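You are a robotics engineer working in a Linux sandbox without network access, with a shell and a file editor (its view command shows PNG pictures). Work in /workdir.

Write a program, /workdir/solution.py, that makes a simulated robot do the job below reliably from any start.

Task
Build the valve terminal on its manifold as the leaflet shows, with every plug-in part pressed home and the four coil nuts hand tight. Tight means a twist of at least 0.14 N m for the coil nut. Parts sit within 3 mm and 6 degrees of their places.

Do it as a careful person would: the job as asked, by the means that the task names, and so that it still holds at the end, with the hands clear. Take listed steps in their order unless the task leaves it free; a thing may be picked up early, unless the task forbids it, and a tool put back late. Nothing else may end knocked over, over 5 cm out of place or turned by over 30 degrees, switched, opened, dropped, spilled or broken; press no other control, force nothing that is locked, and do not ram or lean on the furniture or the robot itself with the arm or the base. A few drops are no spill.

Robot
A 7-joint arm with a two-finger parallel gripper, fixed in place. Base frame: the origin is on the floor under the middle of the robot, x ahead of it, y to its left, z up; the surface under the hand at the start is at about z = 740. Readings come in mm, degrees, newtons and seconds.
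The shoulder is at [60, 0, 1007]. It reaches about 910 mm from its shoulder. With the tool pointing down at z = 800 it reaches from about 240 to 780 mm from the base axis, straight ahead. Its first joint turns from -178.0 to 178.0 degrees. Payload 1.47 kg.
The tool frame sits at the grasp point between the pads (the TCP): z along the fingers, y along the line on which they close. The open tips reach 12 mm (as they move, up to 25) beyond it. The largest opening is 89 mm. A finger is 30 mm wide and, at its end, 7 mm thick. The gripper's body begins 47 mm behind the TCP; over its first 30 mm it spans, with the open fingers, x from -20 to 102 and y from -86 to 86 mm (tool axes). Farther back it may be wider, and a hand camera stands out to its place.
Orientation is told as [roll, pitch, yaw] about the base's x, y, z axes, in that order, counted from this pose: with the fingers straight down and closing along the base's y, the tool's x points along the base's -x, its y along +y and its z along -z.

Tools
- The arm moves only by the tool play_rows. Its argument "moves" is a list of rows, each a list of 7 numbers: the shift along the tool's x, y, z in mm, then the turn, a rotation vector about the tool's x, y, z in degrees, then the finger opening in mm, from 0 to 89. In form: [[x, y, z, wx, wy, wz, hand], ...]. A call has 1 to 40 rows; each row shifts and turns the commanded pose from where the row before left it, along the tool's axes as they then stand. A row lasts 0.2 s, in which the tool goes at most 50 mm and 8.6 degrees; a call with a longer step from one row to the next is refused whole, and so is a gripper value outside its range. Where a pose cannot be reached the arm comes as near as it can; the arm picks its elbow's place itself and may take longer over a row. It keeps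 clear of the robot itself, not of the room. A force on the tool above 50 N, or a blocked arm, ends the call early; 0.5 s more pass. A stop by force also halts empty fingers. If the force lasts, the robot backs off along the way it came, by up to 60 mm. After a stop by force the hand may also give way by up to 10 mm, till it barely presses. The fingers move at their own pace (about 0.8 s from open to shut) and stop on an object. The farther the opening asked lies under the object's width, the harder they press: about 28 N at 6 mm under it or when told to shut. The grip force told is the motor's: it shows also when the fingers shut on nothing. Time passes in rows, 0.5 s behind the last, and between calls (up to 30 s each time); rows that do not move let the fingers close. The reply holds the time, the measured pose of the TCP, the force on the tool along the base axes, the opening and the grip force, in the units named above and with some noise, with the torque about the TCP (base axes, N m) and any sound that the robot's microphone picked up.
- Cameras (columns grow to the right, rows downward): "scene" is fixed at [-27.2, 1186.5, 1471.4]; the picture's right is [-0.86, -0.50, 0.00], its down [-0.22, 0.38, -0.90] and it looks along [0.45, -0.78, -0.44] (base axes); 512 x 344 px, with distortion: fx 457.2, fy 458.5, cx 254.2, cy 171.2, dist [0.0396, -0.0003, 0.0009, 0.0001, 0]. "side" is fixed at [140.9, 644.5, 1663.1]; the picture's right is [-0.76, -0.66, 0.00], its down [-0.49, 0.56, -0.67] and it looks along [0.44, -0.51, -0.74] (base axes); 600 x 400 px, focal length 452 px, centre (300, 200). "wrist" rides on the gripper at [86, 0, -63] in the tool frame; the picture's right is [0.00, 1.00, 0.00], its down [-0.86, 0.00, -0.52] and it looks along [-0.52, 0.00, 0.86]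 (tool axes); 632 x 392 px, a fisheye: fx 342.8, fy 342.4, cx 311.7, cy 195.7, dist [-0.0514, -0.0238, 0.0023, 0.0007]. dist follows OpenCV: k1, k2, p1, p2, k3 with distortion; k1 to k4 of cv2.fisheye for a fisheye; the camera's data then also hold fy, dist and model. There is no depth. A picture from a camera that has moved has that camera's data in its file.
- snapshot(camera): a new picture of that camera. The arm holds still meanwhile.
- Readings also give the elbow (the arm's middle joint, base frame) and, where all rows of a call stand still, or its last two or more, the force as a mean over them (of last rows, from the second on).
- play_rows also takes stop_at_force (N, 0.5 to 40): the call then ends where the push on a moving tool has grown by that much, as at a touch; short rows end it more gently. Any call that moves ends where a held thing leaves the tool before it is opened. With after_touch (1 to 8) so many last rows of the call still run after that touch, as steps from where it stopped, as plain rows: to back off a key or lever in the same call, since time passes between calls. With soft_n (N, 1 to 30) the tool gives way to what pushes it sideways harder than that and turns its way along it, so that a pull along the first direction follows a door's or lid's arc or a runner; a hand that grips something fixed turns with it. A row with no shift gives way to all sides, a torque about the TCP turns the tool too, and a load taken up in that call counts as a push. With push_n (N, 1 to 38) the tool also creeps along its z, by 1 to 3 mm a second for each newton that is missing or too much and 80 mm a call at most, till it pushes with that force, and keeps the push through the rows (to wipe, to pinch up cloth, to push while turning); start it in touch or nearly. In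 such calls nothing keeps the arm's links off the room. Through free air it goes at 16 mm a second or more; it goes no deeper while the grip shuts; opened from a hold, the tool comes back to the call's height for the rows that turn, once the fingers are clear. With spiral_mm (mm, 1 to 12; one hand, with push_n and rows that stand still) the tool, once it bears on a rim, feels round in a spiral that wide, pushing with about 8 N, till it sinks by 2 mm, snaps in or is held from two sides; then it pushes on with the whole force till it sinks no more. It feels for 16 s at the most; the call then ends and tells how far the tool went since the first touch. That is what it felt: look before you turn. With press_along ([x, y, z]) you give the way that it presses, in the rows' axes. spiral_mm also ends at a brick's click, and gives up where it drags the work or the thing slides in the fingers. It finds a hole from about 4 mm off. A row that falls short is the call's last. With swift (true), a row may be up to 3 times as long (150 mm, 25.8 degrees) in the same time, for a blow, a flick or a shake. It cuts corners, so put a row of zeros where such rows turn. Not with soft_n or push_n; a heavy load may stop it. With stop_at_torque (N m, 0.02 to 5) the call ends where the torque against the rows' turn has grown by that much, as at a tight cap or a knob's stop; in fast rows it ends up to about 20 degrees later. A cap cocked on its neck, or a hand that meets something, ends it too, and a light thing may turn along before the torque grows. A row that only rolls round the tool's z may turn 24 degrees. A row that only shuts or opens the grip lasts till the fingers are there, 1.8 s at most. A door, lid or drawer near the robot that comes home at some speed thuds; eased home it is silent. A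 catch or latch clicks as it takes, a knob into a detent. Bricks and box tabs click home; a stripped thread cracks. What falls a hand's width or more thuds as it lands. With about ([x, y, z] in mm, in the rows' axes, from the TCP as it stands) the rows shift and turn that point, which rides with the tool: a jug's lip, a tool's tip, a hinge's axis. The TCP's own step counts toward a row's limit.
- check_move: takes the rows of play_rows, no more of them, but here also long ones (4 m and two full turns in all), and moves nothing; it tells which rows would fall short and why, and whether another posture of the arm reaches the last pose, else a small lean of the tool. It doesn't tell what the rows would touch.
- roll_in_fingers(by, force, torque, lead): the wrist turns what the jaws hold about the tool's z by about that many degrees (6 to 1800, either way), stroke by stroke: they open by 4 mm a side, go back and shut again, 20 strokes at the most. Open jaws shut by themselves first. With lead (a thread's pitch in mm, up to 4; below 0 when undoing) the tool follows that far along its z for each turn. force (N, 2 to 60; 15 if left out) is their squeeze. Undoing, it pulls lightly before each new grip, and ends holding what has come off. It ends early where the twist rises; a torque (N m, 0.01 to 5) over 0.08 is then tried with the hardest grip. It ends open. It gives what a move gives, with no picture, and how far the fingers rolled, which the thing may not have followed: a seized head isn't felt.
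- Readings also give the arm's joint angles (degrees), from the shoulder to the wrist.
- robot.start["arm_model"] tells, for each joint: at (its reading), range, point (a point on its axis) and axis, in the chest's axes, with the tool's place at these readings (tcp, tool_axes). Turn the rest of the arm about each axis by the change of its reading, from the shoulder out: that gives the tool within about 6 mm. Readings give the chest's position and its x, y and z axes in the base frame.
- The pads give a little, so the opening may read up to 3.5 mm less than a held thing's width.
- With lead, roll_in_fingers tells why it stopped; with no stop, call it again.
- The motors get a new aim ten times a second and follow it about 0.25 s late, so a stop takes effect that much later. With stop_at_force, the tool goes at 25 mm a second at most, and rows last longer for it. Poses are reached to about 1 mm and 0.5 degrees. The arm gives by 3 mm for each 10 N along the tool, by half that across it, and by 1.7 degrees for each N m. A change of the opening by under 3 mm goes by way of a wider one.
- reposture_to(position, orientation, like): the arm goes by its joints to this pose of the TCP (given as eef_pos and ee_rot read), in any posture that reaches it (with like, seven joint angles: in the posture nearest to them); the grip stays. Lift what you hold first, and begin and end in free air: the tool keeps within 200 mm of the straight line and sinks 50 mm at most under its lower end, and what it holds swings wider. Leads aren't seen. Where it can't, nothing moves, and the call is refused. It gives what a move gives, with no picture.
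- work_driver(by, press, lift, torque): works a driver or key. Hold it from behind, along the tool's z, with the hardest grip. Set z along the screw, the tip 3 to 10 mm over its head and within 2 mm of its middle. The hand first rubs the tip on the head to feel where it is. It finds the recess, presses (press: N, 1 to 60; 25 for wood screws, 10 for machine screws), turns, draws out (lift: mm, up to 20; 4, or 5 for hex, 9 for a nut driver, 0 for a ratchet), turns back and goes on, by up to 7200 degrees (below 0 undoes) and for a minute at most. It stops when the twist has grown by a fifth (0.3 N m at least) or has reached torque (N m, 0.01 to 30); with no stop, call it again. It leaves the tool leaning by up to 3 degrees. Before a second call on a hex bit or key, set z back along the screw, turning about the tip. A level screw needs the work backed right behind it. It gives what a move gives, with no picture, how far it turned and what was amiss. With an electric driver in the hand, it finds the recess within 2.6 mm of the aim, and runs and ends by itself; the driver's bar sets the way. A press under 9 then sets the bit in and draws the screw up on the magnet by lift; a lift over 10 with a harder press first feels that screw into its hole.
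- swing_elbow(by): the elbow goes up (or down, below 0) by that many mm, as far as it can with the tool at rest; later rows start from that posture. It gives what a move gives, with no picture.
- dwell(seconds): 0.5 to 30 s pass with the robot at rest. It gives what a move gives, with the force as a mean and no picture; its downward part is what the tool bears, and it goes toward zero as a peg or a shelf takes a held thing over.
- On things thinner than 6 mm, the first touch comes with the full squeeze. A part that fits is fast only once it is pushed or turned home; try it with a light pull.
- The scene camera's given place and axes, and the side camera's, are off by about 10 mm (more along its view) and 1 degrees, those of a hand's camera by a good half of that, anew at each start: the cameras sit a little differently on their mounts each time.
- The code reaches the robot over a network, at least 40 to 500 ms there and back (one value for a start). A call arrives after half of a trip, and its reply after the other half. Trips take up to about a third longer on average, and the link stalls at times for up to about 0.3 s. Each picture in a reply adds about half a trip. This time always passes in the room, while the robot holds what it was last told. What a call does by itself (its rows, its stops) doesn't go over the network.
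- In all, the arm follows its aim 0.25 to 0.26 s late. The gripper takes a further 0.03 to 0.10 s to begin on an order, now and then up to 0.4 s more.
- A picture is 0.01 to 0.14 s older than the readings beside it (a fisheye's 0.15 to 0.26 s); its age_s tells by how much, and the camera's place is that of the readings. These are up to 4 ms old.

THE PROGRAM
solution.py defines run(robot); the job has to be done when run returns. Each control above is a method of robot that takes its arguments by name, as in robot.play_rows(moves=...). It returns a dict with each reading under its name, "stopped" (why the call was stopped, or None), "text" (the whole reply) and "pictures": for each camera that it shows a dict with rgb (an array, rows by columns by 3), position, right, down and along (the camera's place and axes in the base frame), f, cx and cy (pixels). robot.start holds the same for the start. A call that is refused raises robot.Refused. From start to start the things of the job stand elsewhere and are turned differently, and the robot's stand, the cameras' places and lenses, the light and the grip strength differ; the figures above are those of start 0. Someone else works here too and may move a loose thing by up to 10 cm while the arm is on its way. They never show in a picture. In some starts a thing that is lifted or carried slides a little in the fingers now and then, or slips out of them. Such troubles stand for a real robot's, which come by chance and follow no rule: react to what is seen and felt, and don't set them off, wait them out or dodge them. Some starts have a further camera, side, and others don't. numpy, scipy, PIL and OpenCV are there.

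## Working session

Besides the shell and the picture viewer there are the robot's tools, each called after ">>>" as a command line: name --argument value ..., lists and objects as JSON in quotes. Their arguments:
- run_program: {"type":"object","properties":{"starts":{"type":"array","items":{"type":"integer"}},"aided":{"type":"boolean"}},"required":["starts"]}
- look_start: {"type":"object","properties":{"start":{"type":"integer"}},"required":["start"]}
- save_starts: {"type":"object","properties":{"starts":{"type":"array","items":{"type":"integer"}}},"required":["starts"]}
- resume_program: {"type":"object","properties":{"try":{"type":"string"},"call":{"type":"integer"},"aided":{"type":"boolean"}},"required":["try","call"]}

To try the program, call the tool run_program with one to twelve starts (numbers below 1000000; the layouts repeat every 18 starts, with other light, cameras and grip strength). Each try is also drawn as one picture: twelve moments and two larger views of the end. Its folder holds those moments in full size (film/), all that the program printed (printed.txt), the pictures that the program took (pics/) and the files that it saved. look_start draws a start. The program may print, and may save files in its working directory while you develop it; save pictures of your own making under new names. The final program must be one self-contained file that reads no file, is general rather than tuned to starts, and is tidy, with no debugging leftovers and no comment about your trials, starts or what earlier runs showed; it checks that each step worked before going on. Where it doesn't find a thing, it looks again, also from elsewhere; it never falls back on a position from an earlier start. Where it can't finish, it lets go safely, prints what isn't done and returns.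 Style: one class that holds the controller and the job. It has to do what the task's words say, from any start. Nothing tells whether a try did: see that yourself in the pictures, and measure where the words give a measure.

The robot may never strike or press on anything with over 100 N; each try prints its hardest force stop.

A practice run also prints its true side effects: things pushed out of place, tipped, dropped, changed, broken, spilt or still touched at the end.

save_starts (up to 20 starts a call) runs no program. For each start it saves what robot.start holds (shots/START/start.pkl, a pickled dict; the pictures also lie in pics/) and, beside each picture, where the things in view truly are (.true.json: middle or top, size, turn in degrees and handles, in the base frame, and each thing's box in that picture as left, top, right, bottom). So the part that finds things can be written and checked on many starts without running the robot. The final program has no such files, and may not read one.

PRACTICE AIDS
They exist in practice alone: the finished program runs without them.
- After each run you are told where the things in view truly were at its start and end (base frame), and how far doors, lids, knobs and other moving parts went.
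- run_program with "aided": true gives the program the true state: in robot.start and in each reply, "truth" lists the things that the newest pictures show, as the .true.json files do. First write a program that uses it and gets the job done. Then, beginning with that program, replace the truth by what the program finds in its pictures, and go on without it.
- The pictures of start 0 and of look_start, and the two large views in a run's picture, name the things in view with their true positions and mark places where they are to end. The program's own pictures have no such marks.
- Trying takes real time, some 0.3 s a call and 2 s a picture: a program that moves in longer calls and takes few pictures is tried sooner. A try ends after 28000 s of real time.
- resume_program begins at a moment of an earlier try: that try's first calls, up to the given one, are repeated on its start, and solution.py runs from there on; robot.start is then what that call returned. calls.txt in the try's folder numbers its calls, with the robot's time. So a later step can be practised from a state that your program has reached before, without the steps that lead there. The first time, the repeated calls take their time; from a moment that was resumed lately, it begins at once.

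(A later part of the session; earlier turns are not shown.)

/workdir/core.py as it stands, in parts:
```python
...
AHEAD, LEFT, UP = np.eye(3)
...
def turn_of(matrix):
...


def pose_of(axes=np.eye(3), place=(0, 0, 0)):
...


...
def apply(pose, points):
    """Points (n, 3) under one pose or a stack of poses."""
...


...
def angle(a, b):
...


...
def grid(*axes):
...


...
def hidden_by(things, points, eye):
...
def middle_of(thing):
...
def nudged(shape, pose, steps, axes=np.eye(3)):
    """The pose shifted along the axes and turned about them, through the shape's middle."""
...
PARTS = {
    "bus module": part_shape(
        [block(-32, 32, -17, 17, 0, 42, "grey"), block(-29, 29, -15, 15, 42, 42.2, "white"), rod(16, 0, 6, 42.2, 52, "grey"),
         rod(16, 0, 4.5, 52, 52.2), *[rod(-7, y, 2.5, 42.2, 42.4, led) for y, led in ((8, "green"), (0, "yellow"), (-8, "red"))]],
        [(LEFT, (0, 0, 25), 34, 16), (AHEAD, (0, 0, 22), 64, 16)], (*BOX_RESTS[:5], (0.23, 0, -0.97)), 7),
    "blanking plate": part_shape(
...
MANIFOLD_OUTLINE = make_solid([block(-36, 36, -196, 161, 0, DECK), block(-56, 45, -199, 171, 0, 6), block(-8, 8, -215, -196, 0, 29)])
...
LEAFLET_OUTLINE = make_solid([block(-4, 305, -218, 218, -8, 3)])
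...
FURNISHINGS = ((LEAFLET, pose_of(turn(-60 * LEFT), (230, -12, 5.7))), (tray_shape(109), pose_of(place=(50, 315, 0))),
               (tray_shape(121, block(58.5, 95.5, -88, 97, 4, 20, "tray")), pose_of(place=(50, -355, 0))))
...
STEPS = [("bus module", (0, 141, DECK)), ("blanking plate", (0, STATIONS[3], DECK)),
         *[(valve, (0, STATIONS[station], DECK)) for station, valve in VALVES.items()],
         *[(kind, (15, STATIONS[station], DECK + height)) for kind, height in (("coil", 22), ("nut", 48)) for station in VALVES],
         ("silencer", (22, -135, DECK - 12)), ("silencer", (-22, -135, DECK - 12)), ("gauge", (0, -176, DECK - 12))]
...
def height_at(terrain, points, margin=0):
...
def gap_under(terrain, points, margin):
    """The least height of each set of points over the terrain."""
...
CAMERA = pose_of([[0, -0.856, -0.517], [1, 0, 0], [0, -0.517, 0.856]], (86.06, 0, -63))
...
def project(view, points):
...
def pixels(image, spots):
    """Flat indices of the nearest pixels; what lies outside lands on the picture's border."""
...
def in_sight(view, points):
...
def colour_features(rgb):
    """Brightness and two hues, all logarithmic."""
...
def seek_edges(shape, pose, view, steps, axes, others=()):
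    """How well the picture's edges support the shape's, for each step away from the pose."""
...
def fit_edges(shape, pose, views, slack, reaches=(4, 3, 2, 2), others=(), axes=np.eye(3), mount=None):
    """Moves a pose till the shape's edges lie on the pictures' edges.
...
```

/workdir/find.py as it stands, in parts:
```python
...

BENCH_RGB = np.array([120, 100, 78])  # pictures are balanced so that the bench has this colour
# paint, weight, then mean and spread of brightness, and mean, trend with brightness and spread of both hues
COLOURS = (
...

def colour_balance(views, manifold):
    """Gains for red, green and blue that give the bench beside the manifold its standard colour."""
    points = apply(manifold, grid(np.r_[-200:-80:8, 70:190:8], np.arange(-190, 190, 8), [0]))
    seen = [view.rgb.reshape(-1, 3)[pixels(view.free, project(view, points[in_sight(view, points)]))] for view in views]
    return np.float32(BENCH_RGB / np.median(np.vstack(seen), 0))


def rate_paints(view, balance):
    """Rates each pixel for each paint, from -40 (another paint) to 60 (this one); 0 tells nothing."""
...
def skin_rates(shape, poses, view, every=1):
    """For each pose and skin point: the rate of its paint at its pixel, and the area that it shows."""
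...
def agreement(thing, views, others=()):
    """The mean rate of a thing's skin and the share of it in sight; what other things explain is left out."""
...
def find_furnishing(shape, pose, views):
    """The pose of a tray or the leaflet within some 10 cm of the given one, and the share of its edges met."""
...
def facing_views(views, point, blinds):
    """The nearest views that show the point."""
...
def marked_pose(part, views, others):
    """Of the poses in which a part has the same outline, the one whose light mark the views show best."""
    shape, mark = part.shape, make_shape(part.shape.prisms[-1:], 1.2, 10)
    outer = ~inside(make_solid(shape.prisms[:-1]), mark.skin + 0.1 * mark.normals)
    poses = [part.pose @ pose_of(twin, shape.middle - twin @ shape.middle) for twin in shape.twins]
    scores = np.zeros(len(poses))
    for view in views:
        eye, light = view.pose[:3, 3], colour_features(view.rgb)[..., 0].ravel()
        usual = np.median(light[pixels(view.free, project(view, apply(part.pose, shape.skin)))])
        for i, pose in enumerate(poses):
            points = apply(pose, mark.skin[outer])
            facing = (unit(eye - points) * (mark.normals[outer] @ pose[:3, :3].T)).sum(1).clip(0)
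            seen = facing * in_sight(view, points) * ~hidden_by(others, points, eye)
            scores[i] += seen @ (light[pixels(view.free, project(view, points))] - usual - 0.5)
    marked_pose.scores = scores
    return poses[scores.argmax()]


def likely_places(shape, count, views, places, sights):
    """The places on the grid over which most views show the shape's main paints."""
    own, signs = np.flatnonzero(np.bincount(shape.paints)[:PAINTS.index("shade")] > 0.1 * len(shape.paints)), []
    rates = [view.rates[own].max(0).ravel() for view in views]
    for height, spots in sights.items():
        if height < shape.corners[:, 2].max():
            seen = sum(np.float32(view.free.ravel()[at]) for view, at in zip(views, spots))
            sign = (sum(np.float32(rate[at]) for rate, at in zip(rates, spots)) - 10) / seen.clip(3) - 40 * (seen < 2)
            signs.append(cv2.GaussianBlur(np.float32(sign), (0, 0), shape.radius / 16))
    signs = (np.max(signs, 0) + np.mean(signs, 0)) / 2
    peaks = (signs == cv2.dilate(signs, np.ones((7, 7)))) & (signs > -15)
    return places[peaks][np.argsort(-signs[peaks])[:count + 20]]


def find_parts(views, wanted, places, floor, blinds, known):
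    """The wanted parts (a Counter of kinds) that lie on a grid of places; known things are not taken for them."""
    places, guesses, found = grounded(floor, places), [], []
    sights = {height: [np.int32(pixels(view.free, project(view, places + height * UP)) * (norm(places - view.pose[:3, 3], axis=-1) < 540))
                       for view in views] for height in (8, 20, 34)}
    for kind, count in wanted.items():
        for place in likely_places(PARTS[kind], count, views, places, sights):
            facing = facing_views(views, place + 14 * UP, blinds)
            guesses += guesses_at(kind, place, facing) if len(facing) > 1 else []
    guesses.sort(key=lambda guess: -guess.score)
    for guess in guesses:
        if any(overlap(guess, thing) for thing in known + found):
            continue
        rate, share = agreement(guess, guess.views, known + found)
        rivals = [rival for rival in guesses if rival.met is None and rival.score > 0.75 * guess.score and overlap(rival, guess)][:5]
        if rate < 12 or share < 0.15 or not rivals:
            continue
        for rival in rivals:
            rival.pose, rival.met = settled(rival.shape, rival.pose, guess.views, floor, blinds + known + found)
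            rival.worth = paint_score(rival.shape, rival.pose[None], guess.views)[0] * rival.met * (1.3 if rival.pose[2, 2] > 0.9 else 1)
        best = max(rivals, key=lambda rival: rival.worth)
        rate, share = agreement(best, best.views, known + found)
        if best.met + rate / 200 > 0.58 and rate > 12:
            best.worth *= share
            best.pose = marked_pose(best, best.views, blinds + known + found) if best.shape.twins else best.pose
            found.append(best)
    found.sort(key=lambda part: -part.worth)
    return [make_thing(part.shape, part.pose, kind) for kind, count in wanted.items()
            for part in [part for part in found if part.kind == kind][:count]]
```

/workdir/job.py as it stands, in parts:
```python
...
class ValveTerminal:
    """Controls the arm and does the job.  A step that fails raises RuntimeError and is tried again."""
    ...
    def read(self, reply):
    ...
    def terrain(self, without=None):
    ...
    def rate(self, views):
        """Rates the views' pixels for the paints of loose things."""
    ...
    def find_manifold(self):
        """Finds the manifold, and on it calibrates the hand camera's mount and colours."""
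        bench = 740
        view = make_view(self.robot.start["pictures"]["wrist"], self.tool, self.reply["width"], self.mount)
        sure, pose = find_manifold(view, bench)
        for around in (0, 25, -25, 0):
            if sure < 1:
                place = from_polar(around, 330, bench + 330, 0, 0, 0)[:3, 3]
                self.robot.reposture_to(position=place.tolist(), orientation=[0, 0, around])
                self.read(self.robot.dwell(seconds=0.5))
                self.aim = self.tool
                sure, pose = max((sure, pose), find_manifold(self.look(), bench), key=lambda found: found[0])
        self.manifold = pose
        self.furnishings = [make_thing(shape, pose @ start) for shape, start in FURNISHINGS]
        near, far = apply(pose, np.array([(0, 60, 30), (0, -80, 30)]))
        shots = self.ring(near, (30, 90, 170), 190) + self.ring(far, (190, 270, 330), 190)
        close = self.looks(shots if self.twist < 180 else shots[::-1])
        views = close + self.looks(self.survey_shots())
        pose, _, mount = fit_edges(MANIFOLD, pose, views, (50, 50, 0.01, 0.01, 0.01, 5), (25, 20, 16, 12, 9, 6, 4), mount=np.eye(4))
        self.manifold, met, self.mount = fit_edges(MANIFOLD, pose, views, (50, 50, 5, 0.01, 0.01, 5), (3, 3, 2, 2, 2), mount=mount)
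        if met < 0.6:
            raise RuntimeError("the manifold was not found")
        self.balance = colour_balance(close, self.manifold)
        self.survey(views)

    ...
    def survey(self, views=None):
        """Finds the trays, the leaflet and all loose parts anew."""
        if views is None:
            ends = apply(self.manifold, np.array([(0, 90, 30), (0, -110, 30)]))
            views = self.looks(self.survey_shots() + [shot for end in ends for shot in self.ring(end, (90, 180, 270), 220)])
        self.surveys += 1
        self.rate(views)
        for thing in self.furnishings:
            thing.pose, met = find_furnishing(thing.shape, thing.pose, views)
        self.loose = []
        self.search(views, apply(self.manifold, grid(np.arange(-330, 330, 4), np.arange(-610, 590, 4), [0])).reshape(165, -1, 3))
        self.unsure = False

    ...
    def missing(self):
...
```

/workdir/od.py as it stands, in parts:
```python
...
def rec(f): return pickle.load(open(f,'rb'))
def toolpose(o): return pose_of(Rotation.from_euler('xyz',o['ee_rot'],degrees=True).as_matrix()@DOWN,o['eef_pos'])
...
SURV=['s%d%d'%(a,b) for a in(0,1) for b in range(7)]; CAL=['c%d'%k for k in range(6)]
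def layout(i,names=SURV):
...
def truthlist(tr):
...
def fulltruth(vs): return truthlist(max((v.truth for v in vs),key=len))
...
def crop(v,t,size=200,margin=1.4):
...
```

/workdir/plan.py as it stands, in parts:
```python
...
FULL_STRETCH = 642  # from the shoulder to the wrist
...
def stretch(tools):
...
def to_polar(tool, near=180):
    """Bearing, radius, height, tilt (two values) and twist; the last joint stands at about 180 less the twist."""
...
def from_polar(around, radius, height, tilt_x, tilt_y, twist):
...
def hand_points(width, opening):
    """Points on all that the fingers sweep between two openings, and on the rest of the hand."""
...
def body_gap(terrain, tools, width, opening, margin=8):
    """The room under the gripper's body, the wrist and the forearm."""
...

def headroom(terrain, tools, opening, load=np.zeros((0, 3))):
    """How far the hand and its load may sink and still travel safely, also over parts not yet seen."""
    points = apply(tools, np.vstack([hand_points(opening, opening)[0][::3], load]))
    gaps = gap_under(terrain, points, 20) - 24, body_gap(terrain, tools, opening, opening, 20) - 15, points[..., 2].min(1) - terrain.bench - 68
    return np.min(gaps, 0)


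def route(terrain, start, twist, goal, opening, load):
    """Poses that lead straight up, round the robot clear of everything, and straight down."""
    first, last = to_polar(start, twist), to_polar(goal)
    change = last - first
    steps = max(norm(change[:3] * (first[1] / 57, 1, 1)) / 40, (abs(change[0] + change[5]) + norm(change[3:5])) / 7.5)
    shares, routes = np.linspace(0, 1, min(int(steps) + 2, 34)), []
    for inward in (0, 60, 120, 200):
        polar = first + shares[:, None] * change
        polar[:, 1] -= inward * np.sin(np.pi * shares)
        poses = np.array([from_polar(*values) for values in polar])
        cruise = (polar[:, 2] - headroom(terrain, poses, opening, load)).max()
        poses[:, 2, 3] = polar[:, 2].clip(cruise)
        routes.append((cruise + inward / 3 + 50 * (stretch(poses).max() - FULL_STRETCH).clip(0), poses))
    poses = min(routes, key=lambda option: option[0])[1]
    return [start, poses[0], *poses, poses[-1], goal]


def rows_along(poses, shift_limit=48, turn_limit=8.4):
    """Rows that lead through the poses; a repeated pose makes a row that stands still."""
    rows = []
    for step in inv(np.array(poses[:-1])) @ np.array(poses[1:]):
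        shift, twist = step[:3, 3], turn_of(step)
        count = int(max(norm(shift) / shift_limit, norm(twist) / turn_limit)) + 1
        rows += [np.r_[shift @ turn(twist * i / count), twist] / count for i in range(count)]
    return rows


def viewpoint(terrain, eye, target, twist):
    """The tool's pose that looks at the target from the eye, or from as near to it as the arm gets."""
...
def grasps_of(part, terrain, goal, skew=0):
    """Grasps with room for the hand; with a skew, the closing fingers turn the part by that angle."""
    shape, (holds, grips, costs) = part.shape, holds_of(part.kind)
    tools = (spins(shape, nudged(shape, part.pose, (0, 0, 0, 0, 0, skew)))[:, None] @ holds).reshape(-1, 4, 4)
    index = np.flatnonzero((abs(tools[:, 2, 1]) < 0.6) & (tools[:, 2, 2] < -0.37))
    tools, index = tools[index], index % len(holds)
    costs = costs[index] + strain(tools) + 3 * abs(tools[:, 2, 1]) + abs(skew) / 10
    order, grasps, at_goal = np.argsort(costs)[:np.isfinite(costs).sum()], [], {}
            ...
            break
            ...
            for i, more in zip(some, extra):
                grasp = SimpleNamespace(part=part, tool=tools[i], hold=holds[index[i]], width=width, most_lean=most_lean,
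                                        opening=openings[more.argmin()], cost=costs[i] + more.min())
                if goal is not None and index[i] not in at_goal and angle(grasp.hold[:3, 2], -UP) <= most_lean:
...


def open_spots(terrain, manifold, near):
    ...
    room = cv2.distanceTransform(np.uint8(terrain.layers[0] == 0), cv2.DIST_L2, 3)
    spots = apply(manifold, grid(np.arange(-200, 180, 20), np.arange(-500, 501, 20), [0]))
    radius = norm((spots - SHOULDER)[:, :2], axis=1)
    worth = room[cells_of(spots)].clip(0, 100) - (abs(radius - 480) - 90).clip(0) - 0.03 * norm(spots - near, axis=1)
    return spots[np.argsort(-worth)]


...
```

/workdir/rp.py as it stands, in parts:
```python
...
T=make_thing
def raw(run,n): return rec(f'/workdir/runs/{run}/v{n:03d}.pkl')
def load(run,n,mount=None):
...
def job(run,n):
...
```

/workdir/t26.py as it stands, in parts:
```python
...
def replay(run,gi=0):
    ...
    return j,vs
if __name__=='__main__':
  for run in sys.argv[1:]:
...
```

```bash
cd /workdir && python3 - <<'E'
def sub(f, a, b, n=1):
    s=open(f).read(); assert s.count(a)>=1, (f,a); open(f,'w').write(s.replace(a,b) if n==0 else s.replace(a,b,n))
sub('find.py','''    scores = np.zeros(len(poses))
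''','''    scores = 12.0 * (np.array(poses)[:, 2, 2] > 0.9)
''')
E
cat > t27.py <<'E'
"""why is a part missed in a survey: python3 t27.py run gi kind"""
from t26 import *
run,gi,kinds=sys.argv[1],int(sys.argv[2]),sys.argv[3:]
j,vs=replay(run,gi); g0=od.guesses_at; s0=od.settled; l0=od.likely_places; log=[]
def ga(k,place,views):
    r=g0(k,place,views); log.append((k,place,f'guess {len(views)} '+str([(round(x.score),int(angle(x.pose[:3,2],UP)),np.round(agreement(x,views),2).tolist()) for x in r]))); return r
def st(*a):
    r=s0(*a); k=[k for k in PARTS if PARTS[k] is a[0]][0]; log.append((None,r[0][:3,3],f'settled {k} tilt {angle(r[0][:3,2],UP):.0f} met {r[1]:.2f} rate {agreement(T(a[0],r[0]),a[2])[0]:.0f}')); return r
od.guesses_at=ga; od.settled=st; j.survey(vs); print(j.missing()); ims=[]
tr={tuple(t.centre):t for v in vs for t in truthlist(v.truth)}.values()
for t in tr:
    if t.kind in kinds and not any(p.kind==t.kind and norm(middle_of(p)-t.centre)<6 for p in j.loose+j.built):
        print('missed',t.kind,apply(inv(j.manifold),t.centre).round(),t.tilt)
        for k,p,s in log:
            if k in(None,t.kind) and norm((p-t.centre)[:2])<30: print('   ',(p-t.centre).round(),s)
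        fv=facing_views(vs,t.centre,[])[:5]; row=[]
        for v in fv:
            a=crop(v,t,160,1.6); w=SimpleNamespace(**vars(v)); own=np.bincount(t.shape.paints).argmax(); w.rgb=np.uint8((v.rates[own].astype(int)+40)*2.5).clip(0,255)[...,None].repeat(3,2); row+=[a,crop(w,t,160,1.6)]
        ims.append(np.hstack(row+[np.zeros((160,160,3),np.uint8)]*(10-len(row))))
if ims: cv2.imwrite(f'v/m{run[9:]}.png',np.vstack(ims))
E
export OMP_NUM_THREADS=1; (python3 t27.py 015_start3 0 nut silencer > a.txt & python3 t27.py 015_start2 0 coil > b.txt; wait); cat a.txt b.txt; python3 -c "
import cv2,numpy as np; cv2.imwrite('v/m.png',np.vstack([cv2.imread('v/m3.png'),cv2.imread('v/m2.png')]))"
```

```text
Counter({'silencer': 2, 'nut': 1})
missed nut [[-118. -538.    6.]] 0
missed silencer [[ -56. -301.   28.]] 0
    [ -2.  -1. -24.] guess 7 [(-10, 0, [-1.78, 0.88])]
missed silencer [[ -39. -465.   28.]] 0
    [  1.  -5. -24.] guess 3 [(27, 0, [5.02, 0.92])]
Counter({'coil': 1})
missed coil [[ 249. -346.   13.]] 0
```

View /workdir/v/m.png

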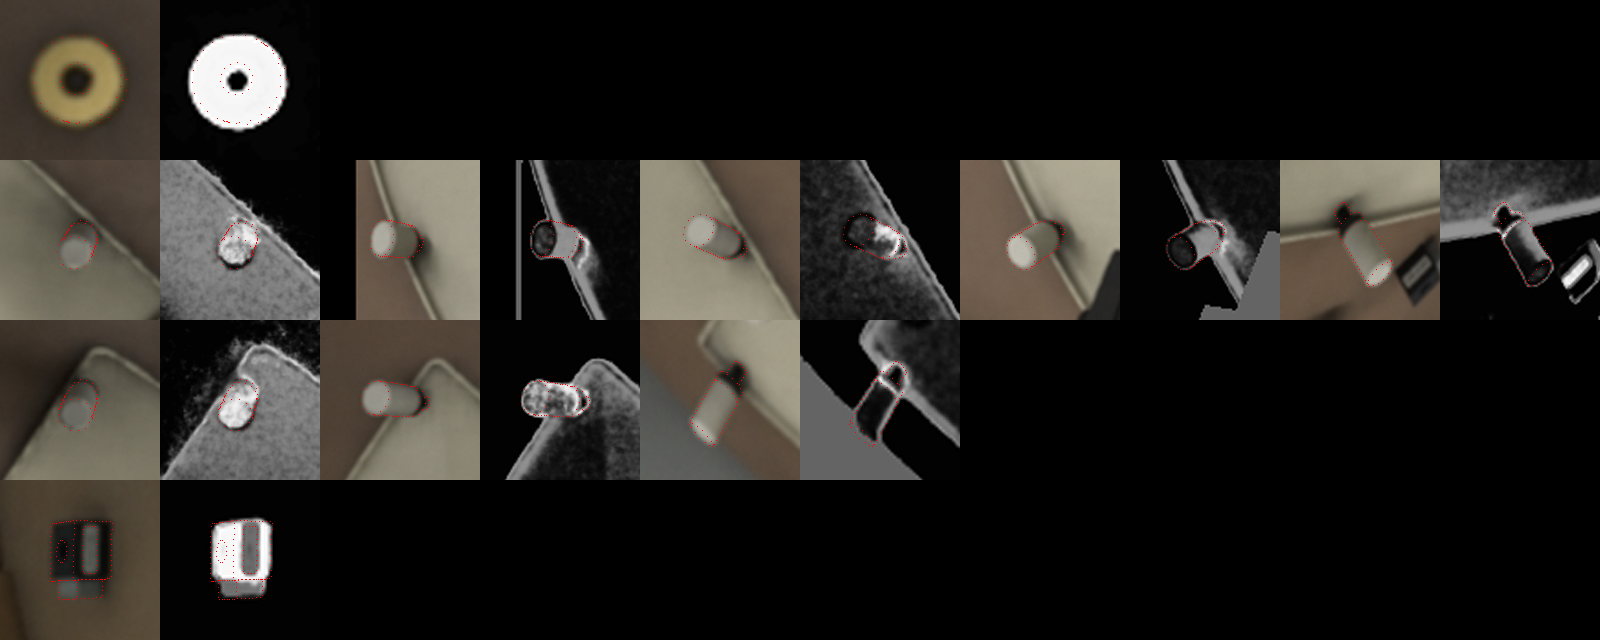

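```bash
cd /workdir && cat > t28.py <<'E'
from t26 import *
def sets():
    for i in range(18):
        man,vs=layout(i,CAL+SURV); gain=colour_balance(vs[:6],man); old=pickle.load(open('fix.pkl','rb'))[i][1]
        j=ValveTerminal.__new__(ValveTerminal); j.manifold,j.balance,j.built,j.loose,j.surveys,j.steps=man,gain,[],[],0,list(STEPS); j.furnishings=[T(s,p) for (s,_),p in zip(FURNISHINGS,old)]
        yield str(i),j,vs
    for r in (0,1,2,3,5,9,12,17):
        j,vs=replay(f'015_start{r}'); yield f'r{r}',j,vs
def hue(vs,pts,gain):
    px=np.vstack([v.rgb.reshape(-1,3)[pixels(v.free,project(v,pts[in_sight(v,pts)&(norm(pts-v.pose[:3,3],axis=1)<450)]))] for v in vs])
    return colour_features(px*gain)
if __name__=='__main__':
  for name,j,vs in sets():
    pts=np.vstack([apply(t.pose,grid(np.arange(-100,101,10),np.arange(-95,96,10),[4])) for t in j.furnishings[1:]])
    f=hue(vs,pts,j.balance); tr=np.median(f,0); s=[]
    for t in fulltruth(vs):
        if t.kind=='silencer' and t.tilt<5: s.append(np.median(hue(vs,t.centre+grid((-2,2),(-2,2),(4,10,16)),j.balance),0))
    print(name,'tray',tr,'sil',*[x for x in s],'diff',*[np.round((x-tr)[1:]*1000) for x in s])
E
export OMP_NUM_THREADS=1; python3 - <<'E'
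import t28,numpy as np
np.set_printoptions(precision=3)
exec(open('t28.py').read().replace("if __name__=='__main__':","np.set_printoptions(precision=3)\nif 1:"))
E
```

```text
0 tray [ 5.234  0.031 -0.171] sil [ 5.196  0.015 -0.109] [ 5.094  0.02  -0.114] diff [-16.  63.] [-11.  57.]
1 tray [ 5.18   0.031 -0.156] sil [ 5.034  0.022 -0.115] diff [-8. 41.]
2 tray [ 5.204  0.038 -0.154] sil [ 5.234  0.021 -0.092] [ 5.11   0.02  -0.101] diff [-17.  63.] [-18.  53.]
3 tray [ 5.201  0.023 -0.18 ] sil [ 5.065  0.008 -0.132] [ 5.118  0.008 -0.127] diff [-15.  48.] [-15.  54.]
4 tray [ 5.191  0.018 -0.172] sil [ 5.092  0.008 -0.135] [ 5.099  0.004 -0.123] diff [-10.  38.] [-14.  49.]
5 tray [ 5.15   0.03  -0.177] sil [ 5.115  0.02  -0.119] [ 5.079  0.023 -0.124] diff [-10.  58.] [-7. 53.]
6 tray [ 5.254  0.027 -0.168] sil [ 5.218  0.019 -0.124] [ 5.044  0.034 -0.142] diff [-8. 44.] [ 7. 26.]
7 tray [ 5.173  0.02  -0.177] sil [ 4.861  0.018 -0.141] [ 4.882  0.01  -0.145] diff [-2. 36.] [-10.  32.]
8 tray [ 5.158  0.032 -0.168] sil [ 4.89   0.027 -0.139] [ 5.026  0.025 -0.116] diff [-5. 29.] [-7. 52.]
9 tray [ 5.2    0.025 -0.162] sil [ 5.141  0.01  -0.103] [ 4.934  0.027 -0.13 ] diff [-15.  58.] [ 1. 32.]
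10 tray [ 5.17   0.032 -0.146] sil [ 4.612  0.071 -0.163] [ 4.982  0.033 -0.093] diff [ 39. -17.] [ 1. 53.]
11 tray [ 5.117  0.032 -0.169] sil [ 4.882  0.032 -0.124] [ 5.114  0.01  -0.108] diff [-0. 45.] [-22.  61.]
12 tray [ 5.208  0.027 -0.163] sil [ 5.065  0.023 -0.119] diff [-4. 44.]
13 tray [ 5.241  0.021 -0.172] sil [ 5.098  0.001 -0.118] [ 5.193  0.007 -0.118] diff [-20.  54.] [-14.  54.]
14 tray [ 5.197  0.025 -0.164] sil [ 5.226  0.01  -0.104] [ 5.227  0.009 -0.1  ] diff [-15.  60.] [-16.  64.]
15 tray [ 5.178  0.026 -0.166] sil [ 4.707  0.05  -0.161] [ 5.154  0.009 -0.103] diff [24.  5.] [-17.  63.]
16 tray [ 5.186  0.029 -0.177] sil [ 5.076  0.017 -0.128] [ 5.045  0.025 -0.131] diff [-12.  49.] [-4. 46.]
17 tray [ 5.211  0.02  -0.147] sil [ 5.184  0.003 -0.094] [ 5.151  0.018 -0.105] diff [-17.  52.] [-2. 42.]
r0 tray [ 5.217  0.035 -0.184] sil [ 4.991  0.019 -0.131] [ 5.086  0.03  -0.134] diff [-16.  53.] [-5. 50.]
r1 tray [ 5.158  0.034 -0.175] sil [ 5.083  0.024 -0.121] diff [-10.  53.]
r2 tray [ 5.24   0.037 -0.166] sil [ 5.109  0.017 -0.104] [ 4.911  0.021 -0.117] diff [-20.  62.] [-16.  49.]
r3 tray [ 5.229  0.027 -0.198] sil [ 4.99   0.017 -0.16 ] [ 4.93   0.009 -0.154] diff [-10.  38.] [-19.  44.]
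r5 tray [ 5.191  0.037 -0.162] sil [ 5.105  0.028 -0.107] [ 5.125  0.024 -0.102] diff [-9. 55.] [-13.  60.]
r9 tray [ 5.218  0.027 -0.152] sil [ 5.209  0.01  -0.088] [ 5.019  0.024 -0.111] diff [-17.  64.] [-3. 41.]
r12 tray [ 5.244  0.029 -0.167] sil [ 5.039  0.022 -0.125] diff [-7. 42.]
r17 tray [ 5.161  0.028 -0.162] sil [ 5.142  0.01  -0.102] [ 5.185  0.014 -0.103] diff [-17.  61.] [-14.  59.]
```

```bash
cd /workdir && python3 - <<'E'
def sub(f, a, b, n=1):
    s=open(f).read(); assert s.count(a)>=1, (f,a); open(f,'w').write(s.replace(a,b) if n==0 else s.replace(a,b,n))
sub('find.py','''BENCH_RGB = np.array([120, 100, 78])  # pictures are balanced so that the bench has this colour
''','''BENCH_RGB, TRAY_RGB = (120, 100, 78), (187, 182, 152.6)  # pictures are balanced to show these colours
''')
sub('find.py','''def colour_balance(views, manifold):
    """Gains for red, green and blue that give the bench beside the manifold its standard colour."""
    points = apply(manifold, grid(np.r_[-200:-80:8, 70:190:8], np.arange(-190, 190, 8), [0]))
    seen = [view.rgb.reshape(-1, 3)[pixels(view.free, project(view, points[in_sight(view, points)]))] for view in views]
    return np.float32(BENCH_RGB / np.median(np.vstack(seen), 0))
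''','''def colour_balance(views, points, standard):
    """Gains for red, green and blue that give most of the points a standard colour."""
    seen = [cv2.blur(np.float32(view.rgb), (5, 5)).reshape(-1, 3)[pixels(view.free, project(view, points))]
            [in_sight(view, points) & (norm(points - view.pose[:3, 3], axis=1) < 450)] for view in views]
    logs = np.log(np.vstack(seen) + 1)
    light = logs.mean(1, keepdims=True)
    return np.float32(standard / (np.exp(np.median(logs - light, 0) + np.median(light)) - 1))
''')
sub('job.py','''        self.balance = colour_balance(close, self.manifold)
''','''        beside = grid(np.r_[-200:-80:8, 70:190:8], np.arange(-190, 190, 8), [0])
        self.balance = colour_balance(close, apply(self.manifold, beside), BENCH_RGB)
''')
sub('job.py','''            thing.pose, met = find_furnishing(thing.shape, thing.pose, views)
''','''            thing.pose = find_furnishing(thing.shape, thing.pose, views)[0]
        floors = [apply(tray.pose, grid(np.arange(-100, 101, 10), np.arange(-95, 96, 10), [4])) for tray in self.furnishings[1:]]
        self.balance = colour_balance(views, np.vstack(floors), TRAY_RGB)
        self.rate(views)
''')
sub('t28.py','gain=colour_balance(vs[:6],man)','gain=colour_balance(vs[:6],apply(man,grid(np.r_[-200:-80:8, 70:190:8], np.arange(-190, 190, 8), [0])),BENCH_RGB)')
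E
cat > t29.py <<'E'
"""coverage of planned surveys"""
from t28 import *
import sys
def cover(j,vs,G):
    P=apply(j.manifold,G); n=np.zeros(len(P),int); bl=[T(MANIFOLD_OUTLINE,j.manifold),T(LEAFLET_OUTLINE,j.furnishings[0].pose)]
    for v in vs:
        ok=np.all([in_sight(v,P+d) for d in grid((-12,12),(-12,12),[0])],0)&(norm(P-v.pose[:3,3],axis=1)<540); n+=ok&~hidden_by(bl,P,v.pose[:3,3])
    return n
def fake(j,v0,shots):
    out=[]; te=j.terrain()
    for s in shots:
        v=SimpleNamespace(**vars(v0)); v.tool=viewpoint(te,*s); v.pose=v.tool@CAMERA; out.append(v)
    return out
G=grid(np.arange(320,-321,-40),np.arange(580,-601,-30),[14])
def pr(n): print('\n'.join(f'{x:5.0f} '+''.join(str(min(k,9)) for k in r) for x,r in zip(G[::40,0],n.reshape(17,40))))
if __name__=='__main__':
  P=[]
  for i in range(18):
    man,vs=layout(i,SURV[:14]); P+=[apply(inv(man),t.centre)[0] for t in fulltruth(vs)]
  P=np.array(P); print(P.min(0),P.max(0)); n=np.zeros((17,40),int)
  for p in P: n[int(round((320-p[0])/40)),int(round((580-p[1])/30))]+=1
  pr(n)
  for r in ('015_start2','015_start3'):
    j,vs=replay(r); print(j.manifold[:3,3]); pr(cover(j,vs,G))
E
export OMP_NUM_THREADS=1; python3 t29.py | tr '0' '.' | sed 's/^\(.....\) /\1|/'
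```

```text
[-243..3 -581.87    5.29] [3.2.13 532..9  33.7 ]
  32.|............................1...........
  28.|.......1..12................1.2.11......
  24.|......11.131................1232.1..1...
  2..|......1..1..1..........2.....3111.2.....
  16.|...........1...31.313234121.........1...
  12.|...2...3...1..41211314322.2.1.......1.1.
   8.|..13..11...1.2.3251122114311.32..1...11.
   4.|......2..311................1.4..11.2.2.
    .|..3.1...1.2................1.1.1.14.12..
  -4.|......21..12..1......1..3.1.222.2131.1.1
  -8.|..11...1........1..11.3....1.11.1...11..
 -12.|.......1.2....2.1.1.1.3...22.112122.11..
 -16.|......1..21.1121.1..12.21.2..2.1121.11..
 -2..|.........1......1........2....211.......
 -24.|..........1.1..........11...............
 -28.|........................................
 -32.|........................................
[534.17  34..5 74...9]
  32.|1123332111221...........................
  28.|2323444223442...............11...111....
  24.|3443345444445...............11111111111.
  2..|4444445544435777665555666444321212211111
  16.|4445554565554567766565665444323112321111
  12.|4445555445565456767667755554532123332112
   8.|3444454446565567889999888765553223331112
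   4.|3334444457775765445665444465566544433222
    .|223234445778892............3556554333222
  -4.|2223355668999965444553334435655554333222
  -8.|1123446778999999999998786654445544433221
 -12.|1114456688987899999999777756555444332111
 -16.|1111355677877899988998979976554322321111
 -2..|111112443357678877899999788643322211111.
 -24.|..1..11223456456679999888777532221111...
 -28.|.......1223444455755556765454431111.....
 -32.|.......111.33344344333344443233211......
[534..5 -16.1  74..21]
  32.|111132221111...............1222223322222
  28.|3223343333322..............1322322333211
  24.|3444344444442..............3323334222222
  2..|4444545444443456766765566554433334342222
  16.|4444554544555546677766667455654334553222
  12.|3444444544556656779989997567654335554422
   8.|3345444333666778899999999787774555544433
   4.|3335555445775765555666666567776556654333
    .|222355556899882............5775666533232
  -4.|2223556678999954333553433447775564433222
  -8.|1224466669988899999999999887877655433221
 -12.|1123456668778899999998999776666455532111
 -16.|1112345545788999889999879977653333431111
 -2..|.1111253245677767999998778765443322111..
 -24.|..1...122356555677766676645643221211....
 -28.|......12244434444543334543333321111.....
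 -32.|......111222344432333323333222211.......
```

```bash
cd /workdir && cat > t30.py <<'E'
from t29 import *
R=grid(np.arange(-240,301,30),np.arange(-580,541,40),[14])
def pat(n,span,passes,h=300):
    def f(j):
        spots,shots=np.linspace(-span-15,span-15,n),[]
        for eye,target,twist,k in passes: shots+=[(*apply(j.manifold,np.array([(eye,y,h),(target,y*k,0)])),twist) for y in spots]
        return shots
    return f
pats={'now':pat(7,480,((-150,-70,90,1.03),(100,110,270,1.03))),
 'n8':pat(8,540,((-150,-70,90,1.03),(100,110,270,1.03))),
 'n8b':pat(8,540,((-150,-70,90,1.0),(100,110,270,1.0))),
 'n8c':pat(8,540,((-120,-100,90,1.0),(100,150,270,1.0))),
 'n8d':pat(8,540,((-120,-100,270,1.0),(100,150,90,1.0))),
 'n9':pat(9,560,((-120,-100,90,1.0),(100,150,270,1.0))),
 'n8h':pat(8,540,((-120,-100,90,1.0),(100,150,270,1.0)),330),
}
res={k:[] for k in pats}
for name,j,vs in sets():
    if name not in('0','1','2','4','5','r2','r3'): continue
    j.loose=[]; j.built=[]; te=j.terrain(); ok=height_at(te,apply(j.manifold,R),20)<765; cal=vs[:6]
    for k,f in pats.items():
        n=cover(j,cal+fake(j,vs[8],f(j)),R[ok]); res[k].append(((n<2).sum(),(n<3).sum()))
    if name=='r2': print(len(vs)); pr(cover(j,cal+fake(j,vs[8],pats['now'](j)),G)); pr(cover(j,cal+fake(j,vs[8],pats['n8c'](j)),G))
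for k in res: print(k,np.array(res[k]).T.tolist())
E
export OMP_NUM_THREADS=1; python3 t30.py; grep -m5 "check" runs/015_start2/log.txt | cut -c1-260
```

```text
18
  320 1111333211210000000000000000222112222222
  280 2232344322443000000000000001322112232211
  240 3344334544444000000000000001222233322221
  200 4444444554445567665645666545532233432222
  160 4444554465554476766665665455534433453222
  120 3344455435565446667677755665644434554422
   80 3334444436565557888999889767665344555322
   40 3333444456775755544665455576778756666322
    0 2323344456777920000000000005778665653233
  -40 1223335667899964444453333467877566443222
  -80 0113336678999899999999898755667665543222
 -120 1112455678887789999999888867666555442221
 -160 1111255676777789998999889987765433441111
 -200 0111213344367886678999998997554323321111
 -240 0001011123345655666999888778643321111100
 -280 0000000022235334556444555544554311110000
 -320 0000000011112223334333434433233211000000
  320 2334422234531000000000000001233312222222
  280 3344454433663000000000000001343223322222
  240 3334554454566000000000000001544423333222
  200 4344455344457776564666876445654455434432
  160 4544444445545576666576875445645454334444
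  120 5554443444455566556578965565754544344443
   80 4455444457556677789989988766566443344533
   40 3335554467766876555665555555467643366323
    0 3333355557776810000000000004787674455331
  -40 2234445668878942354443333358967676555222
  -80 1113445666899999999999998876766665654222
 -120 1112355577988889999998897865665554443222
 -160 1112344577867889788998777887566542332222
 -200 1112333344466786656687665677454322222211
 -240 1110023213343454445677777866443322221111
 -280 0110001111234333335656666555444222211110
 -320 0000000111133233356444665555444322111100
now [[38, 46, 37, 13, 39, 36, 28], [103, 101, 93, 66, 94, 97, 75]]
n8 [[21, 23, 18, 8, 24, 17, 18], [78, 77, 70, 32, 69, 71, 56]]
n8b [[26, 29, 25, 9, 26, 25, 21], [76, 79, 68, 36, 73, 70, 55]]
n8c [[17, 21, 20, 8, 21, 21, 16], [67, 79, 66, 43, 66, 60, 48]]
n8d [[19, 18, 21, 17, 15, 22, 16], [63, 68, 63, 51, 67, 58, 44]]
n9 [[9, 11, 11, 7, 13, 11, 8], [47, 56, 48, 35, 51, 44, 33]]
n8h [[11, 14, 13, 4, 13, 13, 8], [52, 62, 52, 36, 59, 49, 44]]
  19     33   . check would fall short: row 16, 17, 18, 19 (row 16: joint 1 at its end (1 is at the shoulder); short by 30.0 mm and 6.0 degrees; another posture of the arm reaches the last pose)
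  20     33   . check would fall short: row 17, 18 (row 17: joint 1 at its end (1 is at the shoulder); short by 22.0 mm and 6.0 degrees; another posture of the arm reaches the last pose)
1814   3620    . check would fall short: row 15, 16, 18, 20, 24, 30, 33 (row 15: joint 1 at its end (1 is at the shoulder); short by 7.0 mm and 4.0 degrees; another posture of the arm reaches the last pose)
1893   3774    . check would fall short: row 4, 5, 6, 8, 10, 14, 18, 20, 28, 30, 34 (row 4: joint 1 at its end (1 is at the shoulder); short by 4.0 mm and 3.0 degrees; another posture of the arm reaches the last pose)
1894   3774    . check would fall short: row 20, 21, 24, 29, 33 (row 20: joint 1 at its end (1 is at the shoulder); short by 5.0 mm and 3.0 degrees; another posture of the arm reaches the last pose)
```

```bash
cd /workdir && grep "\. check" runs/01[45]_*/log.txt | sed -E 's/^runs\/([^/]*)\/log.txt: *([0-9]+) .*\(row [0-9]+: ([^;]*);.*degrees(.*)/\1 \3 \4/' | cut -c1-150 | sort | uniq -c; ls runs/015_start2 | grep -v pkl; head -c 600 runs/015_start2/calls.txt; awk '$1>=12 && $1<=24' runs/015_start2/log.txt | cut -c1-150
```

```text
      2 014_start12 joint 1 at its end (1 is at the shoulder) ; another posture of the arm reaches the last pose)
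      1 015_start1 joint 5 at its end (1 is at the shoulder) ; another posture of the arm reaches the last pose)
     30 015_start2 joint 1 at its end (1 is at the shoulder) ; another posture of the arm reaches the last pose)
    132 015_start9 the arm is stretched ; another posture of the arm reaches the last pose)
calls.txt
film
film.png
log.txt
pics
printed.txt
solution.py
1 2.2 s check_move
2 6.2 s play_rows
3 6.7 s snapshot
4 7.4 s check_move
5 11.4 s play_rows
6 11.9 s snapshot
7 12.6 s check_move
8 17.4 s play_rows
9 17.9 s snapshot
10 18.7 s check_move
11 21.6 s play_rows
12 22.1 s snapshot
13 22.9 s check_move
14 27.7 s play_rows
15 28.1 s snapshot
16 28.9 s check_move
17 32.9 s play_rows
18 33.4 s snapshot
19 34.2 s check_move
20 34.7 s check_move
21 35.2 s check_move
22 40.2 s play_rows
23 40.7 s snapshot
24 41.5 s check_move
25 44.7 s play_rows
26 45.1 s snapshot
27 45.9 s check_move
28 49.1 s play_rows
29 49.6 s snapshot
30 50.4 s check_move
31 53.4 s   12     22   picture 4
  14     28   . {'moves': 19} [546.7, -23.9, 870.5] [-4.9, 0.3, -85.6] F [0.12, 0.16, -0.01] Tz -0.02 w 88.7 0.1  
  15     28   picture 5
  17     33   . {'moves': 15} [530.9, -24.6, 870.1] [-3.2, 0.1, -28.7] F [0.27, 0.01, 0.07] Tz 0.01 w 88.7 0.1  
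  18     33   picture 6
  19     33   . check would fall short: row 16, 17, 18, 19 (row 16: joint 1 at its end (1 is at the shoulder); short by 30.0 mm and 6.0 degrees; anoth
  20     33   . check would fall short: row 17, 18 (row 17: joint 1 at its end (1 is at the shoulder); short by 22.0 mm and 6.0 degrees; another postu
  22     40   . {'moves': 20} [635.3, -158.9, 942.3] [2.7, 30.5, -98.9] F [0.05, 0.03, -0.09] Tz 0.02 w 88.7 0.0  
  23     40   picture 7
```

```bash
cd /workdir && export OMP_NUM_THREADS=1; python3 - <<'E'
from od import *
for i in (0,2,7,12):
    for n in CAL[::2]+SURV[::2]:
        r=rec(f'data/{i}/{n}.pkl')['o']; p=to_polar(toolpose(r))
        if i in(2,): print(i,n,p.round(),np.round(r['joint angles']),np.round(r['elbow']))
mx=[]
for i in range(18):
    J=np.array([rec(f'data/{i}/{n}.pkl')['o']['joint angles'] for n in CAL+SURV]); print(i,abs(J).max(0).round(),end='; ')
import pickle
s=pickle.load(open(sorted(glob.glob('shots/*/start.pkl'))[0],'rb')); print(s['arm_model'])
E
```

```text
2 c0 [ 12. 477. 868.  -0.  -0.  25.] [-95. -43.  96. 120.  49.  64. 121.] [ 130.  199. 1218.]
2 c2 [ 12. 500. 870.  -0.   0. 170.] [-113.  -23.  121.  117.   25.   53.   -7.] [ 154.  110. 1265.]
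2 c4 [ -3. 477. 870.   0.   0. 270.] [-132.  -14.  126.  123.   16.   49. -102.] [ 162.   46. 1283.]
2 s00 [-42. 559. 980.  24. -21. 280.] [-164.  -15.  109.  114.   53.   56. -140.] [ 165.  -20. 1285.]
2 s02 [-14. 520. 969.  22.  -0. 271.] [-148.  -23.  115.  102.   43.   80. -122.] [ 201.   32. 1267.]
2 s04 [ 21. 524. 968.  23.  -3. 272.] [-120.  -17.  126.  105.   38.   72. -121.] [ 153.   77. 1281.]
2 s06 [ 45. 576. 986.  25. -28. 282.] [-100.   -7.  137.  117.   52.   43. -144.] [ 110.   68. 1291.]
2 s11 [ 36. 550. 972. -23. -15.  83.] [-62. -39.  94. 114.  21.  48.  87.] [  19.  188. 1236.]
2 s13 [  5. 506. 970. -22.   0.  89.] [-97. -38.  96. 107.  17.  68.  80.] [ 130.  177. 1238.]
2 s15 [-28. 539. 974. -23.  -9.  86.] [-129.  -40.   94.  109.   21.   58.   83.] [ 223.  120. 1224.]
0 [125.  44.  89. 126.  55.  66. 163.]; 1 [156.  36. 141. 128.  56.  71. 160.]; 2 [164.  43. 137. 138.  53.  80. 162.]; 3 [130.  39.  88. 132.  47.  72. 160.]; 4 [133.  31.  78. 123.  65.  72. 164.]; 5 [133.  98. 105. 126.  97. 116. 175.]; 6 [ 86.  20.  80. 138.  48.  70. 160.]; 7 [ 73.  16.  64. 131.  47.  71. 157.]; 8 [118.  39.  88. 136.  55.  72. 162.]; 9 [133.  33.  85. 128.  50.  73. 158.]; 10 [130. 103. 113. 125.  94.  93. 172.]; 11 [162.  41. 153. 124.  58.  77. 161.]; 12 [125.  31.  85. 135.  44.  72. 159.]; 13 [ 93.  27.  85. 137.  54.  71. 162.]; 14 [119.  45.  89. 126.  61.  65. 163.]; 15 [127.  90. 108. 127.  81.  88. 167.]; 16 [127.  92. 109. 126.  83.  90. 172.]; 17 [126.  89. 108. 126.  81.  89. 170.]; {'at': [-39.65, -18.61, 7.57, 118.59, 2.45, 79.88, 147.09], 'range': [[-175.0, 175.0], [-116.0, 118.0], [-175.0, 175.0], [-3.0, 181.0], [-175.0, 175.0], [-95.0, 178.0], [-175.0, 175.0]], 'point': [[60.0, 0.0, 0.0], [60.0, 0.0, 0.0], [-12.0, 59.7, 277.7], [30.4, 33.5, 294.3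], [326.7, -154.3, 310.3], [326.7, -154.3, 310.3], [390.5, -195.5, 213.3]], 'axis': [[0.0, 0.0, 1.0], [0.6382, 0.7699, 0.0], [-0.2457, 0.2037, 0.9477], [0.5365, 0.8429, -0.042], [0.8265, -0.5348, -0.1757], [0.5432, 0.8396, 0.0], [0.0, 0.0, -1.0]], 'slides': [False, False, False, False, False, False, False], 'tcp': [390.5, -195.5, 63.5], 'tool_axes': [[-1.0, 0.0, 0.0], [0.0, 1.0, 0.0], [0.0, 0.0, -1.0]]}
```

```bash
cd /workdir && python3 - <<'E'
def sub(f, a, b, n=1):
    s=open(f).read(); assert s.count(a)>=1, (f,a); open(f,'w').write(s.replace(a,b) if n==0 else s.replace(a,b,n))
s=open('plan.py').read()
a=s.index('def headroom('); b=s.index('def rows_along(')
s=s[:a]+'''def headroom(terrain, tools, opening, load=np.zeros((0, 3))):
    """How far the hand may sink and still travel safely, also over parts not yet seen and with a load that slides."""
    points = np.concatenate([apply(tools, hand_points(opening, opening)[0][::3]), apply(tools, load) - 22 * UP], 1)
    gaps = gap_under(terrain, points, 20) - 24, body_gap(terrain, tools, opening, opening, 20) - 15, points[..., 2].min(1) - terrain.bench - 68
    return np.min(gaps, 0)


def routes(terrain, start, twist, goal, opening, load):
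    """Ways straight up, round the robot clear of everything, and straight down; the best one first."""
    first, last = to_polar(start, twist), to_polar(goal)
    change = last - first
    steps = max(norm(change[:3] * (first[1] / 57, 1, 1)) / 40, (abs(change[0] + change[5]) + norm(change[3:5])) / 7.5)
    shares, ways = np.linspace(0, 1, min(int(steps) + 2, 34)), []
    for inward in (0, 60, 120, 200) if steps > 3 else (0,):
        polar = first + shares[:, None] * change
        polar[:, 1] -= inward * np.sin(np.pi * shares)
        poses = np.array([from_polar(*values) for values in polar])
        safe = np.pad(polar[:, 2] - headroom(terrain, poses, opening, load), 1, "edge")
        safe = np.max([safe[:-2], safe[1:-1], safe[2:]], 0)
        poses[:, 2, 3] = polar[:, 2].clip(np.minimum(np.maximum.accumulate(safe), np.maximum.accumulate(safe[::-1])[::-1]))
        ways.append((safe.max() + inward / 3 + 50 * (stretch(poses).max() - FULL_STRETCH).clip(0), [start, poses[0], *poses, poses[-1], goal]))
    return [poses for _, poses in sorted(ways, key=lambda way: way[0])]


'''+s[b:]
open('plan.py','w').write(s)
sub('plan.py','''hold=holds[index[i]], width=width, most_lean=most_lean,
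''','''hold=holds[index[i]], width=width, span=span, most_lean=most_lean,
''')
sub('plan.py','''np.arange(-500, 501, 20)''','''np.arange(-460, 461, 20)''')
sub('plan.py','''.clip(0, 100) - (abs(radius - 480) - 90).clip(0) - 0.03 * norm''','''.clip(0, 90) - (abs(radius - 480) - 90).clip(0) - 0.05 * norm''')
sub('find.py','''    """The wanted parts (a Counter of kinds) that lie on a grid of places; known things are not taken for them."""''','''    """The wanted parts (a Counter of kinds) that lie on a grid of places, among fixed blinds and known loose parts."""''')
sub('find.py','''for thing in known + found):''','''for thing in blinds + known + found):''')
sub('find.py','''def likely_places(''','''def height_over(thing, view, others):
    """How high over its pose the view shows a thing; inf if it does not show it."""
    shape = thing.shape
    steps = grid([0], [0], np.arange(-2, 14, 0.5), [0], [0], [0] if shape.round else np.arange(-6, 7, 1.5))
    start = nudged(shape, thing.pose, steps[seek_edges(shape, thing.pose, view, steps, np.eye(3), others).argmax()])
    pose, met, _ = fit_edges(shape, start, [view], (0.1, 0.1, 1, 0.1, 0.1, 2), (3, 3), others)
    points = apply(pose, shape.skin)
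    (rates,), (areas,) = skin_rates(shape, pose[None], view)
    seen = areas * in_sight(view, points) * ~hidden_by(others, points, view.pose[:3, 3])
    rate = seen @ rates / (seen.sum() + 1e-9)
    height_over.info = met, rate, seen.sum() / areas.sum(), pose[2, 3] - thing.pose[2, 3], turn_of(pose @ inv(thing.pose))[2]
    return pose[2, 3] - thing.pose[2, 3] if met + rate / 200 > 0.6 and seen.sum() > 0.3 * areas.sum() else np.inf


def likely_places(''')
E
cat > t31.py <<'E'
"""height_over on inspect pictures: present vs absent"""
from rp import *
import sys
out=[]
for run in sys.argv[1:]:
  for f in sorted(glob.glob(f'runs/{run}/v*.pkl'))[:170]:
    n=int(f[-7:-4]); d=raw(run,n)
    if d['where'][-1]!='looks' and d['where'][-1]!='inspect': continue
    if 'inspect' not in d['where']: continue
    v=load(run,n); j=job(run,n); rate_paints(v,j.balance); sub=d['subject'][1][:3,3]
    for k,pl in STEPS:
        t=T(PARTS[k],j.manifold@pose_of(place=pl),k); dist=norm((t.pose[:3,3]-sub)[:2])
        if dist>100: continue
        b=[x for x in j.built if x.kind==k and norm(x.pose[:3,3]-t.pose[:3,3])<1]
        h=height_over(b[0] if b else t,v,[T(MANIFOLD_OUTLINE,j.manifold)]+[x for x in j.built+j.loose if not b or x is not b[0]])
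        out.append((run,n,k,bool(b),dist,*od.height_over.info))
pickle.dump(out,open(f'v/ho_{sys.argv[1]}.pkl','wb'))
E
export OMP_NUM_THREADS=1; (python3 t31.py 015_start{0,1,2} & python3 t31.py 015_start{5,12,17}; wait); python3 - <<'E'
import pickle,numpy as np
o=pickle.load(open('/workdir/v/ho_015_start0.pkl','rb'))+pickle.load(open('/workdir/v/ho_015_start5.pkl','rb'))
np.set_printoptions(precision=2,suppress=True,linewidth=200)
for k in ('bus','plate','valve','coil','nut','silencer','gauge'):
  for pres in (True,False):
    r=[x for x in o if k in x[2] and x[3]==pres and x[7]>0.3]
    if not r: continue
    a=np.array([x[4:] for x in r]); sc=a[:,1]+a[:,2]/200; i=np.argsort(sc if pres else -sc)[:5]
    print(k,pres,len(r),'score',sc[i],'met',a[i,1],'rate',a[i,2].round(),'dist',a[i,0].round(),'h',a[i,4].round(1), ('hmax %.1f'%abs(a[:,4]).max()) if pres else '')
E
```

```text
bus True 41 score [0.83 0.83 0.85 0.89 0.89] met [0.61 0.6  0.64 0.75 0.63] rate [45. 46. 43. 27. 52.] dist [51. 51. 96. 95.  0.] h [ 0.5  0.2 -0.5 -0.3  0.1] hmax 1.3
plate True 73 score [0.94 0.96 0.97 0.98 0.99] met [0.68 0.69 0.7  0.71 0.79] rate [52. 55. 54. 54. 40.] dist [46. 46. 93. 48. 92.] h [-0.5  0.1 -0.5 -0.  -2. ] hmax 2.0
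valve True 177 score [0.61 0.63 0.64 0.67 0.67] met [0.6  0.6  0.63 0.68 0.65] rate [ 2.  7.  1. -2.  3.] dist [48. 48. 92. 48. 48.] h [0.6 1.  0.3 0.8 0.6] hmax 1.3
valve False 50 score [0.11 0.05 0.04 0.04 0.01] met [0.27 0.19 0.18 0.14 0.17] rate [-33. -28. -28. -20. -33.] dist [92. 92. 46. 92. 92.] h [ 1.9 -1.4  6.1 -2.4 -2.1] 
coil True 115 score [0.58 0.66 0.69 0.7  0.73] met [0.4  0.48 0.52 0.49 0.54] rate [37. 36. 35. 41. 38.] dist [57. 44. 89. 46. 57.] h [-0.2  0.2 -2.9  1.5  0.2] hmax 2.9
coil False 111 score [0.31 0.28 0.27 0.26 0.26] met [0.19 0.33 0.15 0.15 0.31] rate [ 25. -11.  24.  23.  -9.] dist [48. 48. 48. 93. 15.] h [ 7.2  0.4  7.8 -2.1  0.1] 
nut True 59 score [0.61 0.62 0.77 0.79 0.86] met [0.46 0.47 0.6  0.7  0.68] rate [29. 32. 35. 19. 37.] dist [57. 85. 57. 89.  0.] h [ 0.4  0.9  0.6 -1.  -0.2] hmax 1.7
nut False 166 score [0.26 0.26 0.26 0.24 0.24] met [0.46 0.24 0.43 0.29 0.24] rate [-39.   5. -35.  -9.   0.] dist [ 0. 15.  0. 48. 96.] h [-2.5 10.5 -3.3 -2.8 -1.3] 
silencer True 25 score [0.74 0.77 0.86 0.86 0.89] met [0.6  0.65 0.76 0.72 0.73] rate [28. 23. 20. 28. 31.] dist [47.  0. 47. 47. 47.] h [-0.5 -0.4 -1.2 -1.6 -0.8] hmax 2.0
silencer False 73 score [0.29 0.29 0.27 0.27 0.26] met [0.33 0.23 0.21 0.19 0.18] rate [-9. 11. 12. 16. 17.] dist [96. 44. 48. 48. 44.] h [-2.2  5.  12.2  9.7  4.5] 
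gauge True 5 score [0.97 1.01 1.05 1.08 1.12] met [0.76 0.79 0.82 0.85 0.89] rate [42. 44. 46. 46. 46.] dist [0. 0. 0. 0. 0.] h [0.5 0.4 0.1 0.6 1. ] hmax 1.0
gauge False 27 score [0.22 0.19 0.18 0.17 0.14] met [0.12 0.12 0.11 0.2  0.17] rate [22. 14. 13. -5. -6.] dist [47. 47. 47. 85. 85.] h [ 7.4  5.3  5.4 -1.6  2.4] 
```

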